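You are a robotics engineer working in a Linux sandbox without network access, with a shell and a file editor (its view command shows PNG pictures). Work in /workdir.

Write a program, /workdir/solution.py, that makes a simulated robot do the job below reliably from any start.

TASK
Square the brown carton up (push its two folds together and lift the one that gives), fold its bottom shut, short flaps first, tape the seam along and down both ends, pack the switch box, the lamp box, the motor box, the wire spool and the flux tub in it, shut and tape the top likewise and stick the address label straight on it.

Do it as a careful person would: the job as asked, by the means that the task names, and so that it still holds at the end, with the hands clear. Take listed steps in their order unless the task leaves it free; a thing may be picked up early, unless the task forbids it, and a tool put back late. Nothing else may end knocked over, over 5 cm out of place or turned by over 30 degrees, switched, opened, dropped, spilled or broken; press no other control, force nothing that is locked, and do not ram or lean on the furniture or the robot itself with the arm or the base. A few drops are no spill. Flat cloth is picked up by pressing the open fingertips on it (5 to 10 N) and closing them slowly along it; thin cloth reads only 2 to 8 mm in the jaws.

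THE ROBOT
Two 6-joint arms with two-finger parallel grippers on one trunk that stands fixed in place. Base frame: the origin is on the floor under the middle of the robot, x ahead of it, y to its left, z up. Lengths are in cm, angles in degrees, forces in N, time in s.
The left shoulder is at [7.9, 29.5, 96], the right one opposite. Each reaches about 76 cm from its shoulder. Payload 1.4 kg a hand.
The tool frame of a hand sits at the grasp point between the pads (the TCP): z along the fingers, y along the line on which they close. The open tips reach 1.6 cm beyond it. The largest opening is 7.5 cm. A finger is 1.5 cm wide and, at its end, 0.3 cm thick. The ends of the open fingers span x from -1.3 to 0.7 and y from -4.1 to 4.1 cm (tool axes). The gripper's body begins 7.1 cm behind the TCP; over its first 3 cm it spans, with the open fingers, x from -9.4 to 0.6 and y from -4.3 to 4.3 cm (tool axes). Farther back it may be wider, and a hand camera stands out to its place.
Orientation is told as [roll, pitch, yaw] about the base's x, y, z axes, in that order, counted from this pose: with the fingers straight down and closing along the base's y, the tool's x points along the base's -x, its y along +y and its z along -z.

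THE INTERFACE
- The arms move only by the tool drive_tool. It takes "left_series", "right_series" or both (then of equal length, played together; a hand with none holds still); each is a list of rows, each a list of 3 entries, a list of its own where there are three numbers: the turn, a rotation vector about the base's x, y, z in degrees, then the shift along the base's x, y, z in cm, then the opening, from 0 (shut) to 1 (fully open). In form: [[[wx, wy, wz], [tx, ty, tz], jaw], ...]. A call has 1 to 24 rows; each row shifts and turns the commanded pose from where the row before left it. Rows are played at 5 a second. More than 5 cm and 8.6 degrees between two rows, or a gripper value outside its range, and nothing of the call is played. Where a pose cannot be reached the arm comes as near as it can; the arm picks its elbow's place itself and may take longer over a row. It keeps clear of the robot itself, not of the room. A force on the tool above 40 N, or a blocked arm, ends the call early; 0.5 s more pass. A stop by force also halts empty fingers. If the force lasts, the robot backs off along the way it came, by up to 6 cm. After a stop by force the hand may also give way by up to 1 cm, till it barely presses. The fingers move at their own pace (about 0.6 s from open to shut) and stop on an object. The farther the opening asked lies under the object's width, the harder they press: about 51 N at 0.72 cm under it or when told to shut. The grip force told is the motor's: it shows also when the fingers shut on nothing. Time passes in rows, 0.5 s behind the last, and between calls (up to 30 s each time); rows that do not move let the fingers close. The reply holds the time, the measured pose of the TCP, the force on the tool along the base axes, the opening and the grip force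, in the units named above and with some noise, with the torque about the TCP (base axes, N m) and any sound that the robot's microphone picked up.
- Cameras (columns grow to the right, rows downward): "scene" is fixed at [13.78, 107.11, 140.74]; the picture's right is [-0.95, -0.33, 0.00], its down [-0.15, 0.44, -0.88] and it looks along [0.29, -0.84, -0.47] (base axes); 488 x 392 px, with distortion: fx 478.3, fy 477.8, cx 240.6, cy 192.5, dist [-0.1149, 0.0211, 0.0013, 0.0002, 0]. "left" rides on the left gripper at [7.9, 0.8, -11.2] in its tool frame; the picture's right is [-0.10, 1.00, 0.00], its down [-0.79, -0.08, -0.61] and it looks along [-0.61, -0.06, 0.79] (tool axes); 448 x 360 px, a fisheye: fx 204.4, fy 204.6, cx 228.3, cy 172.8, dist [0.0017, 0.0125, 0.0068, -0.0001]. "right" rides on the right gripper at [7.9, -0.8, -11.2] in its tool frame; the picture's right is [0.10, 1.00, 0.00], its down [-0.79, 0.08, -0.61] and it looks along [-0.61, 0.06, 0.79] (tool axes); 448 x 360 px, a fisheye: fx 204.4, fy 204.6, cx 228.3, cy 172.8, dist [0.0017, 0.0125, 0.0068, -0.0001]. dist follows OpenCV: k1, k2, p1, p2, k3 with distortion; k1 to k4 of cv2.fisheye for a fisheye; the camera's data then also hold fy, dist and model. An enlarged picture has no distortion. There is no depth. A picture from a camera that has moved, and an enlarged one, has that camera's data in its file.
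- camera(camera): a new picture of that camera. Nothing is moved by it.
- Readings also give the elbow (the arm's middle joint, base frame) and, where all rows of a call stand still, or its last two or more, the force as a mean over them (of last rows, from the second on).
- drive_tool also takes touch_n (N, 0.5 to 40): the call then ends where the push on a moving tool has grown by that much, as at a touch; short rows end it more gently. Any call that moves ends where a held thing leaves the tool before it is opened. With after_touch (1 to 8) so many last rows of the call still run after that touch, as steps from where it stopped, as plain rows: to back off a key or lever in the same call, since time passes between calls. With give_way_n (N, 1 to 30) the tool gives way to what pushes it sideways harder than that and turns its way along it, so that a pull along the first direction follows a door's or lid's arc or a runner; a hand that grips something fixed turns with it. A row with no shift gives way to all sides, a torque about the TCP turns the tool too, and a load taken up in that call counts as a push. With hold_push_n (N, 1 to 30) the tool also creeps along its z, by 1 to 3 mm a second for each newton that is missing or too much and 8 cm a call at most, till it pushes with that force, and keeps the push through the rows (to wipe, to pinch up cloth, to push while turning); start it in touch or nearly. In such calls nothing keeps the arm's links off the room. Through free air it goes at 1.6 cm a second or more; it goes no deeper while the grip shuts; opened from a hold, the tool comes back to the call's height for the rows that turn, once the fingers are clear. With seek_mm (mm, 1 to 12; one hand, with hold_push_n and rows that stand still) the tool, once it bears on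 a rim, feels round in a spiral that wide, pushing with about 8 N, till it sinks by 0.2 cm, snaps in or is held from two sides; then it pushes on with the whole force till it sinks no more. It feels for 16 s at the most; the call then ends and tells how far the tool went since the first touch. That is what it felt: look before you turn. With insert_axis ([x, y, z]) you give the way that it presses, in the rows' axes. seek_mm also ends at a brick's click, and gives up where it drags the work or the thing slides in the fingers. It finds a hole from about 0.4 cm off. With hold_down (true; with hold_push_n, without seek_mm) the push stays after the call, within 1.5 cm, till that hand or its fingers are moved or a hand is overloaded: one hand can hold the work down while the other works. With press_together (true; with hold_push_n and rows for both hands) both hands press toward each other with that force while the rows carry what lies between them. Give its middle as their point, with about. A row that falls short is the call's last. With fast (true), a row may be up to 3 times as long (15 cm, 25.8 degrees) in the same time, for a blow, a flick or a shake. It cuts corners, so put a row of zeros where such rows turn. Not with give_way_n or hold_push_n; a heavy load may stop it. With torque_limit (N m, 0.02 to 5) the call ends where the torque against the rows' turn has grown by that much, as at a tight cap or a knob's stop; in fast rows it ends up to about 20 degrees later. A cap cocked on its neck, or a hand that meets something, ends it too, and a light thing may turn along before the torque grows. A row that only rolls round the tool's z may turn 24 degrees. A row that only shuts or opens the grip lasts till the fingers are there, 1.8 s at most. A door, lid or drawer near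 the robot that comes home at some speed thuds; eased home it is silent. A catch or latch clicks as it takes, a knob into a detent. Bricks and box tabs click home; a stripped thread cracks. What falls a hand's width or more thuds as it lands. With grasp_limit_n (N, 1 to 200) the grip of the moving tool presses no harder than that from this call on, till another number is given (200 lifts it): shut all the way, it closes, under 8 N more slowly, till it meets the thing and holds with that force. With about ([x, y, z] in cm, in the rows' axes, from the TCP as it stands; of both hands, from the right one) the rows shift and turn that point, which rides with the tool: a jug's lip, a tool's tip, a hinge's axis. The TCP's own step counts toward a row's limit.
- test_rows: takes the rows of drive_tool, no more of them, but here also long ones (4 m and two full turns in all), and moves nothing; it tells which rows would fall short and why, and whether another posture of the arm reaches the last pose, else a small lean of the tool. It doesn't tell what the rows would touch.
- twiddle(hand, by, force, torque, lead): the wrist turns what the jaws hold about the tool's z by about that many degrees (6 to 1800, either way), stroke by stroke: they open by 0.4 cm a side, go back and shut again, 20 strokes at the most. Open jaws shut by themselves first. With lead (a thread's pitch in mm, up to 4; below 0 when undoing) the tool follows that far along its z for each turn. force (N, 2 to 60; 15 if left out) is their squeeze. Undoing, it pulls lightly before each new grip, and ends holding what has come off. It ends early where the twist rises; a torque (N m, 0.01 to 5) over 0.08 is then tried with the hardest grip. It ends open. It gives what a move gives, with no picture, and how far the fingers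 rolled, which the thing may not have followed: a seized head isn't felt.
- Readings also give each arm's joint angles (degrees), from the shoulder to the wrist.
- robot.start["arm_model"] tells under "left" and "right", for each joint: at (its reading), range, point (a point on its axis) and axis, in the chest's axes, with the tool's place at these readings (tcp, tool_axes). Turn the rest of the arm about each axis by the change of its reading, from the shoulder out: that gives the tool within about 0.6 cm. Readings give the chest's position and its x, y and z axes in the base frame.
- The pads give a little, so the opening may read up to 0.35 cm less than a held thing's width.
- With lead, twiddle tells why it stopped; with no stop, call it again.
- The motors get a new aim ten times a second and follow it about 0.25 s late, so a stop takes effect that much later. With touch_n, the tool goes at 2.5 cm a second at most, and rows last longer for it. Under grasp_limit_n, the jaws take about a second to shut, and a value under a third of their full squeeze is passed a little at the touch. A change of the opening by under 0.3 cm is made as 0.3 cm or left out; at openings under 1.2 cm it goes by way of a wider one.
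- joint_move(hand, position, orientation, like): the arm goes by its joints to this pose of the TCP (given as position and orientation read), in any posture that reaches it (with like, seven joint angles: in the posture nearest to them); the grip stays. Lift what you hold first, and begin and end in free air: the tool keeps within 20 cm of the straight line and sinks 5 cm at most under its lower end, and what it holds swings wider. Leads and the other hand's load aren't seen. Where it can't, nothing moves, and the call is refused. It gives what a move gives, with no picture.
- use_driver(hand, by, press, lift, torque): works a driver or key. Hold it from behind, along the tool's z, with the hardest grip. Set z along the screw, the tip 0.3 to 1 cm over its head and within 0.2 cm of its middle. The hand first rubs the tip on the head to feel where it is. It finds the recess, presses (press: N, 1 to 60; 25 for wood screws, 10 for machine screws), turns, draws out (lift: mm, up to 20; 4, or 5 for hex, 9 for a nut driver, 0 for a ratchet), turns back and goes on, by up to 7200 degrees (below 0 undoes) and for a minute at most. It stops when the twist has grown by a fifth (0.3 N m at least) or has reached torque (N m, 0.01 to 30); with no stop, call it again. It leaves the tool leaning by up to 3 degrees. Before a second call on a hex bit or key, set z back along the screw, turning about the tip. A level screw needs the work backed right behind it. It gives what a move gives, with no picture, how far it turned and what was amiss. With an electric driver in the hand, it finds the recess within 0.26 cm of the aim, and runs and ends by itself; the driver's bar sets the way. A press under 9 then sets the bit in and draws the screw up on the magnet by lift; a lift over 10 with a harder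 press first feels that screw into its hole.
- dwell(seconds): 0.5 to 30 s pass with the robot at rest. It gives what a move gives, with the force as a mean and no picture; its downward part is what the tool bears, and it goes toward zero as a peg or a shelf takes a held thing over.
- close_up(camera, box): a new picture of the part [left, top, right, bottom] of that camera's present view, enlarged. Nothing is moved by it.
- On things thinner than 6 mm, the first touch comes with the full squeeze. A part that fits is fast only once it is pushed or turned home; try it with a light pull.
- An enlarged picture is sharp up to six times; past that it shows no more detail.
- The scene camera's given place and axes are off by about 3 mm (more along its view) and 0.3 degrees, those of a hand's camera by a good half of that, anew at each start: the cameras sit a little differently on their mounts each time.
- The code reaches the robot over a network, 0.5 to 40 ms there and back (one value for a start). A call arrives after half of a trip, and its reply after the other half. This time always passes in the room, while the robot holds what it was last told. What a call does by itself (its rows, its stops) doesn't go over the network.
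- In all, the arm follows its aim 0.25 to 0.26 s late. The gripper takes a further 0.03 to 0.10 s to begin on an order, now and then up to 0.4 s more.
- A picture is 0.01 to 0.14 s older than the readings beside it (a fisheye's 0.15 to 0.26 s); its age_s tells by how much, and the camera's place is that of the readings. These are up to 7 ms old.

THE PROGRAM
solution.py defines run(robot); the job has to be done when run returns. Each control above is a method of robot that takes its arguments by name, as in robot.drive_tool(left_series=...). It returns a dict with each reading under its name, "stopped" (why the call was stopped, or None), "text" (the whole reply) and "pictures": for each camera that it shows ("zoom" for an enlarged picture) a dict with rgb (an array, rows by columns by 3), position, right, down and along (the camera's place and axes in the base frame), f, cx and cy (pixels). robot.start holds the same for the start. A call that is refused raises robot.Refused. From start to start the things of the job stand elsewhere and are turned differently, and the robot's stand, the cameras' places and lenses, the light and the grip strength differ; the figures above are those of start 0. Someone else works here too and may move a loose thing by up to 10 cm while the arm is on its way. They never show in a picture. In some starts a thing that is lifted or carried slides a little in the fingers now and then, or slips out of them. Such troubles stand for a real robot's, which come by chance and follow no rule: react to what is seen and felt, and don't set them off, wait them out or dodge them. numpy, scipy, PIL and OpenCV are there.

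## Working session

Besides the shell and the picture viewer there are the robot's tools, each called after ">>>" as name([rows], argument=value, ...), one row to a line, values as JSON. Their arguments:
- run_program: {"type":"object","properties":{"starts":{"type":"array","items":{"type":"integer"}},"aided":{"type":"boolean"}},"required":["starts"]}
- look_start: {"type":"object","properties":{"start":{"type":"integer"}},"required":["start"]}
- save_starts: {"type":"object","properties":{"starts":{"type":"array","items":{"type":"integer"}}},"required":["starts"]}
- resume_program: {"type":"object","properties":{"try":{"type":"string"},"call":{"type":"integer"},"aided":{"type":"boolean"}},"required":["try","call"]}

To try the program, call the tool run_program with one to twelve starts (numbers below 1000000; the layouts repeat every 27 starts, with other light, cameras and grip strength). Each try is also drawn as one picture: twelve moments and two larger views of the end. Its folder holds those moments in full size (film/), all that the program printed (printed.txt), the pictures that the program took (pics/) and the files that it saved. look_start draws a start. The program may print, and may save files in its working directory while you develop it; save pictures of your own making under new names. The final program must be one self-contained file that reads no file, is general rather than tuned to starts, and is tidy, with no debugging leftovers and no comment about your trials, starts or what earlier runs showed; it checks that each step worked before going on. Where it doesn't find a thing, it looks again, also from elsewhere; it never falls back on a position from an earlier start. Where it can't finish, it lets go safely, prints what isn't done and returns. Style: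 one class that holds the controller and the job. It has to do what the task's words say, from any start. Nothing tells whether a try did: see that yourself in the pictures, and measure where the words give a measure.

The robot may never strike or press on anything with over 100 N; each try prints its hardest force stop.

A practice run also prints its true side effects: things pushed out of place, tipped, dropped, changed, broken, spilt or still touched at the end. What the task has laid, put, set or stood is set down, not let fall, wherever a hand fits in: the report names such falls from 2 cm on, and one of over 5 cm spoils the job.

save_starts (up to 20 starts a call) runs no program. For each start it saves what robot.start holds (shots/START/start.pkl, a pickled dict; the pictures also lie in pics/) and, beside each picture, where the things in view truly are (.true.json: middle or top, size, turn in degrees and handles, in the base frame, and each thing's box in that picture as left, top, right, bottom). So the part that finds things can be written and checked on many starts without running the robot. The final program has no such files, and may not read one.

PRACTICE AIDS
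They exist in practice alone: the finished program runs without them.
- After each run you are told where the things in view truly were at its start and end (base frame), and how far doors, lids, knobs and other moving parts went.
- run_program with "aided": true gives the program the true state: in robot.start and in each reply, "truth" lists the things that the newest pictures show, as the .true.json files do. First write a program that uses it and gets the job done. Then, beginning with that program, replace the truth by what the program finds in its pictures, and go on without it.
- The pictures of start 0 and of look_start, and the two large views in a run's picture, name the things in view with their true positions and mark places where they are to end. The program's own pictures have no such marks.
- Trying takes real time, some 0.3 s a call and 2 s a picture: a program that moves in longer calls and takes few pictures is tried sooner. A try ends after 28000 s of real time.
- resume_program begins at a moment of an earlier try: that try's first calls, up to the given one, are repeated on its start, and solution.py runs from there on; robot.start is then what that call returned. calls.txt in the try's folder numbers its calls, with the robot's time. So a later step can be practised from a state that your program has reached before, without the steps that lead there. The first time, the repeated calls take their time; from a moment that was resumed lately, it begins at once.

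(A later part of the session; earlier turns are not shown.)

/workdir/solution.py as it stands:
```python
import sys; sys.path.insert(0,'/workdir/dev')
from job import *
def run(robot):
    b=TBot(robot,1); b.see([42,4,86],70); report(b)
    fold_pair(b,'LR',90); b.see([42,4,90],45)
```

```bash
cd /workdir; ls; ls runs | tail -5; wc -l dev/*.py solution.py; cat dev/base.py
```

```text
dev
lay.py
lock
m.png
mont.py
pics
runs
shots
solution.py
start0
t.py
t2.py
033_start1
034_start1
035_start1
036_start1
037_start1
  168 dev/base.py
   81 dev/bot.py
  154 dev/job.py
   84 dev/plan.py
   49 dev/sfm.py
  104 dev/tbot.py
    5 solution.py
  645 total
import numpy as np, cv2
from scipy.spatial.transform import Rotation as Rot
np.set_printoptions(precision=2, suppress=True, linewidth=200)
R0 = np.diag([-1.0, 1.0, -1.0])
X, Y, Z = np.eye(3)
def rot(axis, deg):
    axis = np.asarray(axis, float)
    return Rot.from_rotvec(axis / np.linalg.norm(axis) * np.radians(deg)).as_matrix()
def rpy(r, p, y):
    return Rot.from_euler('xyz', [r, p, y], degrees=True).as_matrix() @ R0
def to_rpy(R):
    return Rot.from_matrix(R[:3, :3] @ R0).as_euler('xyz', degrees=True)
def pose(p, R=np.eye(3)):
    T = np.eye(4); T[:3, :3] = R; T[:3, 3] = p
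    return T
def inv(T):
    return pose(-T[:3, :3].T @ T[:3, 3], T[:3, :3].T)
def rvec(R):
    return np.degrees(Rot.from_matrix(R[:3, :3]).as_rotvec())
def rmat(v):
    return Rot.from_rotvec(np.radians(v)).as_matrix()
def unit(v):
    v = np.asarray(v, float); return v / np.linalg.norm(v)
def app(T, p):
    return np.asarray(p, float) @ T[:3, :3].T + T[:3, 3]
def blend(A, B, s):
    return pose(A[:3, 3] + s * (B[:3, 3] - A[:3, 3]), rmat(s * rvec(B[:3, :3] @ A[:3, :3].T)) @ A[:3, :3])
def shifted(T, d):
    return pose(T[:3, 3] + np.asarray(d, float), T[:3, :3])
def tool(z, y):
    """orientation with fingers along z and closing (about) along y"""
    z = unit(z); x = unit(np.cross(y, z)); return np.column_stack([x, np.cross(z, x), z])

class Kin:
    def __init__(s, model, chest=(0, 0, 96.0)):
        idx = [0, 1, 3, 4, 5, 6]
        s.at = np.array(model['at'])[idx]; s.rng = np.array(model['range'])[idx]
        s.pt = np.array(model['point'])[idx] + chest; s.ax = np.array([unit(a) for a in np.array(model['axis'])[idx]])
        u, _, v = np.linalg.svd(np.array(model['tool_axes']).T)
        s.T0 = pose(np.array(model['tcp']) + chest, u @ v)
    def frames(s, q):
        T = np.eye(4); out = []
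        for i in range(6):
            R = rmat(s.ax[i] * (q[i] - s.at[i]))
            T = T @ pose(s.pt[i] - R @ s.pt[i], R); out.append(T)
        return out
    def fk(s, q):
        return s.frames(q)[-1] @ s.T0
    def jac(s, q):
        F = s.frames(q); T = F[-1] @ s.T0; J = np.zeros((6, 6))
        for i in range(6):
            a = F[i][:3, :3] @ s.ax[i]; p = app(F[i], s.pt[i])
            J[:3, i] = np.cross(a, T[:3, 3] - p) * np.pi / 180; J[3:, i] = a
        return T, J
    def ik(s, T, q0=None):
        q = np.array(s.at if q0 is None else q0, float); w = np.array([1, 1, 1, .3, .3, .3])
        for _ in range(60):
            C, J = s.jac(q)
            e = np.r_[T[:3, 3] - C[:3, 3], rvec(T[:3, :3] @ C[:3, :3].T)] * w
            if np.linalg.norm(e) < 1e-3: break
            J = J * w[:, None]
            dq = np.linalg.solve(J.T @ J + 1e-4 * np.eye(6), J.T @ e)
            q = np.clip(q + dq * min(1, 20 / np.abs(dq).max()), s.rng[:, 0], s.rng[:, 1])
        return q, np.linalg.norm(e)

class Cam:
    def __init__(s, d, T=None):
        s.rgb = d.get('rgb'); s.f = d['f']; s.fy = d.get('fy', d['f']); s.cx = d['cx']; s.cy = d['cy']
        s.model = d.get('model'); s.dist = np.array(d.get('dist', [0] * 5), float)
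        if T is None:
            u, _, v = np.linalg.svd(np.column_stack([d['right'], d['down'], d['along']]))
            T = pose(d['position'], u @ v)
        s.T = T
    def project(s, P):
        p = app(inv(s.T), P); k = s.dist
        if s.model == 'fisheye':
            r = np.hypot(p[..., 0], p[..., 1]) + 1e-9; t = np.arctan2(r, p[..., 2]); t2 = t * t
            g = t * (1 + t2 * (k[0] + t2 * (k[1] + t2 * (k[2] + t2 * k[3])))) / r
            x, y = p[..., 0] * g, p[..., 1] * g
        else:
            z = np.maximum(p[..., 2], 1e-3); x, y = p[..., 0] / z, p[..., 1] / z
            if s.model == 'radial':
                r2 = np.minimum(x * x + y * y, 1.2); g = 1 + r2 * (k[0] + r2 * (k[1] + r2 * k[4]))
                x, y = x * g + 2 * k[2] * x * y + k[3] * (r2 + 2 * x * x), y * g + k[2] * (r2 + 2 * y * y) + 2 * k[3] * x * y
        return np.stack([s.f * x + s.cx, s.fy * y + s.cy], -1)
    def rays(s, uv):
        uv = np.asarray(uv, float); x = (uv[..., 0] - s.cx) / s.f; y = (uv[..., 1] - s.cy) / s.fy; k = s.dist
        if s.model == 'fisheye':
            rd = np.hypot(x, y) + 1e-9; t = rd.copy()
            for _ in range(12):
                t2 = t * t
                t = t - (t * (1 + t2 * (k[0] + t2 * (k[1] + t2 * (k[2] + t2 * k[3])))) - rd) / (1 + t2 * (3 * k[0] + t2 * (5 * k[1] + t2 * (7 * k[2] + t2 * 9 * k[3]))))
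            d = np.stack([x / rd * np.sin(t), y / rd * np.sin(t), np.cos(t)], -1)
        else:
            if s.model == 'radial':
                x0, y0 = x, y
                for _ in range(12):
                    r2 = x * x + y * y; g = 1 + r2 * (k[0] + r2 * (k[1] + r2 * k[4]))
                    x, y = (x0 - 2 * k[2] * x * y - k[3] * (r2 + 2 * x * x)) / g, (y0 - k[2] * (r2 + 2 * y * y) - 2 * k[3] * x * y) / g
            d = np.stack([x, y, np.ones_like(x)], -1); d /= np.linalg.norm(d, axis=-1, keepdims=True)
        return d @ s.T[:3, :3].T
    def on_plane(s, uv, z):
        d = s.rays(uv); o = s.T[:3, 3]
        return o + d * ((z - o[2]) / d[..., 2])[..., None]
    def ortho(s, x0, x1, y0, y1, z, res=0.2):
        xs = np.arange(x1, x0, -res); ys = np.arange(y1, y0, -res)
        P = np.stack(np.broadcast_arrays(xs[:, None], ys[None, :], z), -1)
        uv = s.project(P).astype(np.float32)
        return cv2.remap(s.rgb, uv[..., 0], uv[..., 1], cv2.INTER_LINEAR)
def load_cam(png):
    import json
    from PIL import Image
    d = json.load(open(png[:-4] + '.json')); d['rgb'] = np.array(Image.open(png).convert('RGB'))
    return Cam(d)

LIM = np.array([[-148, 173], [-88, 118], [2, 175], [-88, 88], [2, 178], [-118, 118]], float)
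L1, L2, L3, BEND = 26.4, 25.22, 7.41, 13.75
WRIST = np.array([-4.4, 0, -16.62])
SIDE = {'left': 1, 'right': -1}
def chain(h, q):
    """points along the arm (shoulder, elbow, wrist pitch, wrist) and the tool pose"""
    sg = SIDE[h]; Rb = rot(Z, -sg * q[0])
    P0 = np.array([6, 30 * sg, 96.0]) + Rb @ [2, 0, 0]
    P1 = P0 + Rb @ rot(Y, q[1]) @ Z * L1
    P2 = P1 + Rb @ rot(Y, q[1] + q[2] - BEND) @ Z * L2
    Rd = Rb @ rot(Y, q[1] + q[2] + q[3])
    P3 = P2 + Rd @ Z * L3
    R = Rd @ rot(X, -sg * (q[4] - 90)) @ rot(Z, -sg * q[5])
    return np.array([P0, P1, P2, P3]), pose(P3 - R @ WRIST, R)
def ik(h, T):
    """joint angles and the margin (deg) to the nearest limit; negative when out of reach"""
    sg = SIDE[h]; R = T[:3, :3]; W = T[:3, 3] + R @ WRIST - [6, 30 * sg, 96.0]
    az = np.arctan2(W[1], W[0]); c, s = np.cos(az), np.sin(az)
    M = np.array([[c, s, 0], [-s, c, 0], [0, 0, 1]]) @ R
    pitch = np.arctan2(M[0, 2], M[2, 2])
    if pitch < -1: pitch += 2 * np.pi
    side = -np.arcsin(np.clip(M[1, 2], -1, 1)); roll = np.arctan2(M[1, 0], M[1, 1])
    r = np.hypot(W[0], W[1]) - 2 - L3 * np.sin(pitch); z = W[2] - L3 * np.cos(pitch); D = np.hypot(r, z)
    e = np.arccos(np.clip((D * D - L1 * L1 - L2 * L2) / (2 * L1 * L2), -1, 1))
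    a2 = np.arctan2(r, z) - np.arctan2(L2 * np.sin(e), L1 + L2 * np.cos(e))
    q = np.degrees([-sg * az, a2, e, 0, -sg * side, -sg * roll]) + [0, 0, BEND, 0, 90, 0]
    q[3] = np.degrees(pitch) - q[1] - q[2]
    return q, min(np.min(q - LIM[:, 0]), np.min(LIM[:, 1] - q), 4 * (L1 + L2 - D))
def torques(h, q):
    P, T = chain(h, q); sg = SIDE[h]; n = rot(Z, -sg * q[0]) @ Y
    ms = [((P[0] + P[1]) / 2, 1.2), ((P[1] + P[2]) / 2, 1.0), ((P[2] + P[3]) / 2, .45), (app(T, [-4, 0, -11]), 1.1)]
    t = np.zeros(6)
    for j in (1, 2, 3): t[j] = sum(np.cross(p - P[j - 1], [0, 0, -m * .098]) @ n for p, m in ms[j - 1:])
    a5 = -sg * np.cross(n, unit(P[3] - P[2])); t[4] = np.cross(ms[3][0] - P[3], [0, 0, -1.1 * .098]) @ a5
    return t
def jac(h, q):
    """rows: joints; columns: TCP shift (cm/rad) and turn"""
    P, T = chain(h, q); sg = SIDE[h]; n = rot(Z, -sg * q[0]) @ Y
    axes = [-sg * Z, n, n, n, -sg * np.cross(n, unit(P[3] - P[2])), -sg * T[:3, 2]]
    pts = [np.array([6, 30 * sg, 96.0]), P[0], P[1], P[2], P[3], P[3]]
    return np.array([np.r_[np.cross(a, T[:3, 3] - p), a] for a, p in zip(axes, pts)])
def hand_points(h, T, w=7.5):
    """points on the hand's and wrist's hull, base frame"""
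    sg = SIDE[h]; P = []
    for s in (-1, 1):
        for x, z, t in ((.5, 1.85, .3), (-.8, 1.85, .3), (-2.6, 0, .5), (.6, -.7, .6), (-4, -1.9, 1), (-6, -3.9, 1.7), (.6, -3, 1.4), (-8, -5, 2.2), (-10.2, -5.8, 2.3), (.6, -5.5, 2.3), (-5, -5.5, 2.3)):
            P += [(x, s * w / 2, z), (x, s * (w / 2 + t), z)]
        P += [(x, s * 4.3, z) for x in (-9.4, -4.4, .6) for z in (-6.4, -8.6)]
    P += [(-4.4 + 2.9 * np.cos(a), 2.9 * np.sin(a), z) for a in np.arange(8) * np.pi / 4 for z in (-11, -15, -19)]
    P += [(x, y + sg, z) for x in (7.3, 9.9) for y in (-1.4, 1.4) for z in (-10.6, -13.4)] + [(3, sg, -11), (5, sg, -12)]
    P = app(T, np.array(P)); q = ik(h, T)[0]; C, _ = chain(h, q); n = rot(Z, -sg * q[0]) @ Y; d = unit(C[3] - C[2]); o = np.cross(d, n)
    M = [C[3] + o * a + n * b + d * c for a in (3, 7) for b in (-2.9, 2.9) for c in (-4.4, 3.1)]
    return np.vstack([P, M])
```

```bash
cd /workdir; cat dev/bot.py dev/tbot.py
```

```text
from base import *
import pickle
H = ('left', 'right')
class Bot:
    def __init__(s, robot):
        s.r = robot; s.now = dict(robot.start); s.truth = {}; s.n = 0
        s.kin = {h: Kin(pickle.load(open('/workdir/shots/0/start.pkl', 'rb'))['arm_model'][h]) for h in H}
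        s.take(robot.start, count=False)
        s.cmd = {h: s.at(h) for h in H}
        s.jaw = {h: min(1.0, s.now[h + '_width'] / 7.5) if s.now[h + '_gripper_force'] < 5 else 0.0 for h in H}
    def take(s, r, count=True):
        s.n += count
        s.now.update(r)
        for t in r.get('truth', []) or []: s.truth[t['name']] = t
        return r
    def at(s, h):
        return pose(s.now[h + '_position'], rpy(*s.now[h + '_orientation']))
    def q(s, h):
        return np.array(s.now[h + '_joint angles'])[[0, 1, 3, 4, 5, 6]]
    def F(s, h):
        return np.array(s.now[h + '_contact_force'])
    def show(s, tag='', hands=H):
        for h in hands:
            A = s.at(h); C = s.cmd[h]
            print('#%d t%.1f' % (s.n, s.now['time_s']), tag, h[0], 'p', A[:3, 3].round(1), 'rpy', to_rpy(A).round(0), 'err', (A[:3, 3] - C[:3, 3]).round(1), rvec(A[:3, :3] @ C[:3, :3].T).round(1), 'F', s.F(h), 'w', s.now[h + '_width'], s.now['stopped'] or '')
    def path(s, left=None, right=None, jaws=None, step=3.0, turn=7.0, hold=0, verbose=True, **kw):
        """lists of poses (equal length) for each hand"""
        ways = {h: w if isinstance(w, list) else [w] for h, w in (('left', left), ('right', right)) if w is not None}
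        jaws = jaws or {}
        for h in jaws:
            s.jaw[h] = jaws[h]
            if h not in ways: ways[h] = [s.cmd[h]] * max([1] + [len(w) for w in ways.values()])
        N = max(len(w) for w in ways.values())
        seq = {h: [s.cmd[h]] for h in ways}
        for k in range(N):
            tgt = {h: w[min(k, len(w) - 1)] for h, w in ways.items()}; frm = {h: seq[h][-1] for h in ways}
            n = max(1, *[int(np.ceil(max(np.linalg.norm(tgt[h][:3, 3] - frm[h][:3, 3]) / step, np.linalg.norm(rvec(tgt[h][:3, :3] @ frm[h][:3, :3].T)) / turn) - 1e-6)) for h in ways])
            for h in ways: seq[h] += [blend(frm[h], tgt[h], (i + 1) / n) for i in range(n)]
        for h in ways: seq[h] += [seq[h][-1]] * hold
        M = len(next(iter(seq.values()))) - 1
        for a in range(0, M, 24):
            b = min(M, a + 24)
            args = {h + '_series': [[rvec(q[i + 1][:3, :3] @ q[i][:3, :3].T).tolist(), (q[i + 1][:3, 3] - q[i][:3, 3]).tolist(), float(s.jaw[h])] for i in range(a, b)] for h, q in seq.items()}
            r = s.take(s.r.drive_tool(**args, **kw))
            for h in ways: s.cmd[h] = seq[h][b]
            if getattr(s, 'loud', 0): print(r['text'][:1500].split('truth')[0])
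            short = [l for l in r['text'].split('\n') if 'out of reach' in l]
            if short:
                print('   SHORT', short); k = a + int(short[0].split('row ')[1].split()[0].strip(',;:'))
                for h in ways: s.cmd[h] = s.at(h) if any(l.startswith(h) for l in short) else seq[h][k]
                break
            if r['stopped']:
                for h in ways: s.cmd[h] = s.at(h)
                break
        if verbose: s.show(hands=list(ways))
        return r
    def go(s, h, T, jaw=None, **kw):
        return s.path(**{h: T}, jaws=None if jaw is None else {h: jaw}, **kw)
    def grip(s, h, jaw, **kw):
        return s.path(jaws={h: jaw}, hold=3, **kw)
    def pic(s, c):
        r = s.take(s.r.camera(camera=c)); return Cam(r['pictures'][c])
    def zoom(s, c, box):
        r = s.take(s.r.close_up(camera=c, box=[float(b) for b in box])); return Cam(r['pictures']['zoom'])
    def watch(s, p, size=40.0):
        """enlarged scene picture round a point"""
        if not hasattr(s, 'scene'):
            s.scene = Cam(s.r.start['pictures']['scene']) if 'scene' in s.r.start.get('pictures', {}) else s.pic('scene')
        u, v = s.scene.project(np.array(p, float)); d = np.linalg.norm(s.scene.T[:3, 3] - p)
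        w = min(244, s.scene.f * size / d / 2); hh = w * 392 / 488
        u = np.clip(u, w, 488 - w); v = np.clip(v, hh, 392 - hh)
        return s.zoom('scene', [u - w, v - hh, u + w, v + hh])
    def T(s, name):
        t = s.truth[name]; return np.array(t['centre']), t['yaw']
    def joint_way(s, h, T):
        a = ik(h, s.cmd[h])[0]; b, m = ik(h, T)
        if m < 0: print('SWING beyond limit', h, b.round(0), round(m, 1)); b = np.clip(b, LIM[:, 0] + 1, LIM[:, 1] - 1)
        n = int(np.abs(b - a).max() / 4) + 1
        return [chain(h, a + (b - a) * (i + 1) / n)[1] for i in range(n)]
    def swing(s, h, T, **kw):
        return s.path(**{h: s.joint_way(h, T)}, step=4.5, turn=8, **kw)
from bot import *
import os, time
class Err:
    """true pose <-> read pose"""
    def __init__(s, h, x):
        k = 0 if h == 'left' else 6; s.h = h
        s.off = x[k:k + 6]; s.comp = np.array([0, .045, 0, .3, .3, 0]); s.off = s.off + np.array([0, 0, 5.4 * x[14], 0, 0, 0]); s.play = np.array([0, 0, 0, .09, .1, 0])
        g = x[48 + k:54 + k]; B = pose([6, 30 * SIDE[h], 90]); s.B = B @ pose(g[:3], rmat(g[3:])) @ inv(B)
        e = x[30 + k:36 + k]; s.mount = pose(e[:3], rmat(e[3:]))
    def d(s, q):
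        t = torques(s.h, q); return s.off + s.comp * t + s.play * np.tanh(t / .05)
    def true(s, T):
        q = ik(s.h, T)[0]; return s.B @ chain(s.h, q + s.d(q))[1] @ inv(chain(s.h, q)[1]) @ T
    def read(s, T):
        U = inv(s.B) @ T; q = ik(s.h, U)[0]; return chain(s.h, q - s.d(q))[1] @ inv(chain(s.h, q)[1]) @ U
def variant():
    for k in range(99):
        try:
            os.close(os.open('/workdir/lock/%d' % k, os.O_CREAT | os.O_EXCL)); print('variant', k); return k
        except FileExistsError: pass
class TBot(Bot):
    def __init__(s, robot, start=1):
        Bot.__init__(s, robot)
        x = pickle.load(open('/workdir/runs/007_start%d/T2.pkl' % start, 'rb'))[0]
        s.err = {h: Err(h, x) for h in H}; s.log = []
    def tat(s, h): return s.err[h].true(s.at(h))
    def tcmd(s, h): return s.err[h].true(s.cmd[h])
    def show(s, tag='', hands=H):
        for h in hands:
            A = s.tat(h); C = s.tcmd(h)
            print('#%d t%.0f' % (s.n, s.now['time_s']), tag, h[0], A[:3, 3].round(1), to_rpy(A).round(0), 'e', (A[:3, 3] - C[:3, 3]).round(1), rvec(A[:3, :3] @ C[:3, :3].T).round(0), 'F', s.F(h), 'w', s.now[h + '_width'], s.now['stopped'] or '')
    def mv(s, left=None, right=None, **kw):
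        w = {h: [s.err[h].read(T) for T in (v if isinstance(v, list) else [v])] for h, v in (('left', left), ('right', right)) if v is not None}
        for h in w:
            for T in w[h]:
                q, m = ik(h, T)
                if m < 0: print('UNREACHABLE', h, T[:3, 3], to_rpy(T), q.round(0), round(m, 1)); break
        return s.path(**w, **kw)
    def sw(s, left=None, right=None, **kw):
        w = {h: s.joint_way(h, s.err[h].read(v)) for h, v in (('left', left), ('right', right)) if v is not None}
        return s.path(**w, step=4.5, turn=8, **kw)
    def rel(s, h, d, **kw): return s.mv(**{h: shifted(s.tcmd(h), d)}, **kw)
    def cam(s, h, box=None):
        c = s.pic(h) if box is None else s.zoom(h, box)
        c.T = s.tat(h) @ inv(s.at(h)) @ c.T @ s.err[h].mount
        s.log.append((h, c, s.tat(h), dict(s.truth))); return c
    def see(s, p, size=45):
        c = s.watch(np.array(p, float), size); s.log.append(('scene', c, {h: s.tat(h) for h in H}, dict(s.truth))); return c
    def save(s): pickle.dump(s.log, open('log.pkl', 'wb'))
    def carton(s):
        t = {k: v for k, v in ((t['name'], t) for t in s.now.get('truth', []))}
        c = t.get('brown carton', {})
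        print('   carton', c.get('centre'), c.get('yaw'), c.get('tilt'), ' '.join('%s=%.0f' % (''.join(w[0] for w in k.split()[2:]), v['now']) for k, v in sorted(t.items()) if 'now' in v))
def tip(p, R, off=(-0.3, 0, 1.6)):
    return pose(np.asarray(p, float) - R @ np.asarray(off, float), R)
ROLLER = np.array([14.1, -5.0, 0])
def grasp_in_gun(alpha, gx=-7.5, gz=-0.5, flip=False):
    a = np.radians(alpha)
    return pose([gx, -1.85, gz], tool([np.cos(a), 0, -np.sin(a)], -Y if flip else Y))
def gun_at(p, u, up, beta):
    """gun pose with the roller's middle at p, travelling along u on a face with normal up, handle leaning ahead by beta"""
    b = np.radians(beta); n = -up * np.cos(b) - u * np.sin(b); a = np.cross(up, u)
    R = np.column_stack([n, np.cross(a, n), a]); return pose(p - R @ ROLLER, R)
def settle(b, h, T, tol=.15, n=3):
    for _ in range(n):
        A = b.tat(h); d = T[:3, 3] - A[:3, 3]; r = rvec(T[:3, :3] @ A[:3, :3].T)
        if np.linalg.norm(d) < tol and np.linalg.norm(r) < .7: break
        C = b.tcmd(h); b.mv(**{h: pose(C[:3, 3] + np.clip(d, -1, 1), rmat(np.clip(r, -4, 4)) @ C[:3, :3])}, verbose=False)
    print('   settled', h, (b.tat(h)[:3, 3] - T[:3, 3]).round(2))
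def look_pose(h, eye, target):
    """a reachable tool pose whose camera at eye looks at target"""
    sg = SIDE[h]; M = pose([7.9, .8 * sg, -11.2], np.column_stack([unit([-.1 * sg, 1, 0]), np.cross(unit([-.61, -.06 * sg, .79]), unit([-.1 * sg, 1, 0])), unit([-.61, -.06 * sg, .79])]))
    u, _, v = np.linalg.svd(M[:3, :3]); M[:3, :3] = u @ v
    d = unit(np.array(target, float) - eye); best = None
    for a in range(0, 360, 10):
        for up in (15, 25):
            T = pose(eye, rot(d, a) @ tool(d, np.cross(d, Z) + 1e-3) @ rot(X, -up)) @ inv(M); m = min(ik(h, T)[1], 3 * (min(app(T, [[0, 0, 2], [-10, 0, -6], [-14, 0, -17]])[:, 2]) - 80))
            if best is None or m > best[0]: best = (m, T)
    return best[1]
def gun_pose(b):
    p, yaw = b.T('blue tape gun'); return pose(p, rot(Z, yaw))
def zoom_on(b, h, p, size):
    c = b.cam(h); u, v = c.project(np.array(p, float)); w = min(150, c.f * size / np.linalg.norm(c.T[:3, 3] - p) / 2); hh = w * .8
    u = np.clip(u, w, 448 - w); v = np.clip(v, hh, 360 - hh)
    return b.cam(h, [u - w, v - hh, u + w, v + hh])
KQ = np.array([80, 80, 80, 10, 10, 10.])
def loaded(h, T, f, at=None):
    """command that holds the tool at T while it exerts f (N) at the point at"""
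    q = ik(h, T)[0]; f = np.asarray(f, float); w = np.r_[f, np.zeros(3) if at is None else np.cross(at - T[:3, 3], f)]
    return chain(h, q + np.degrees(jac(h, q) @ w / 100 / KQ))[1]
def rec(b):
    if not hasattr(b, 'data'): b.data = []
    for h in H: b.data.append((h, b.at(h), b.cmd[h], b.F(h), np.array(b.now[h + '_wrist_torque'])))
    pickle.dump(b.data, open('data.pkl', 'wb'))
def walls(b):
    t = {t['name']: t for t in b.now.get('truth', [])}; c = t.get('brown carton', {})
    print('   carton', c.get('centre'), c.get('yaw'), c.get('tilt'), ' '.join('%s=%.1f' % (''.join(w[0] for w in k.split()[2:]), v['now']) for k, v in sorted(t.items()) if 'now' in v))
def gun_cmd(G, g, f=np.zeros(3), h='right'):
    """command that holds the gun at G while its roller exerts f"""
    T = G @ g; q = ik(h, T)[0]; c = app(G, [0, 0, 0]); p = app(G, ROLLER); f = np.asarray(f, float)
    w = np.r_[Z * 5.1, np.cross(c - T[:3, 3], Z * 5.1)] + np.r_[f, np.cross(p - T[:3, 3], f)]
    return chain(h, q + np.degrees(jac(h, q) @ w / 100 / KQ))[1]
def sounds(b):
    return [l for l in b.now['text'].split('\n') if 'sound' in l.lower() or 'heard' in l.lower()]
```

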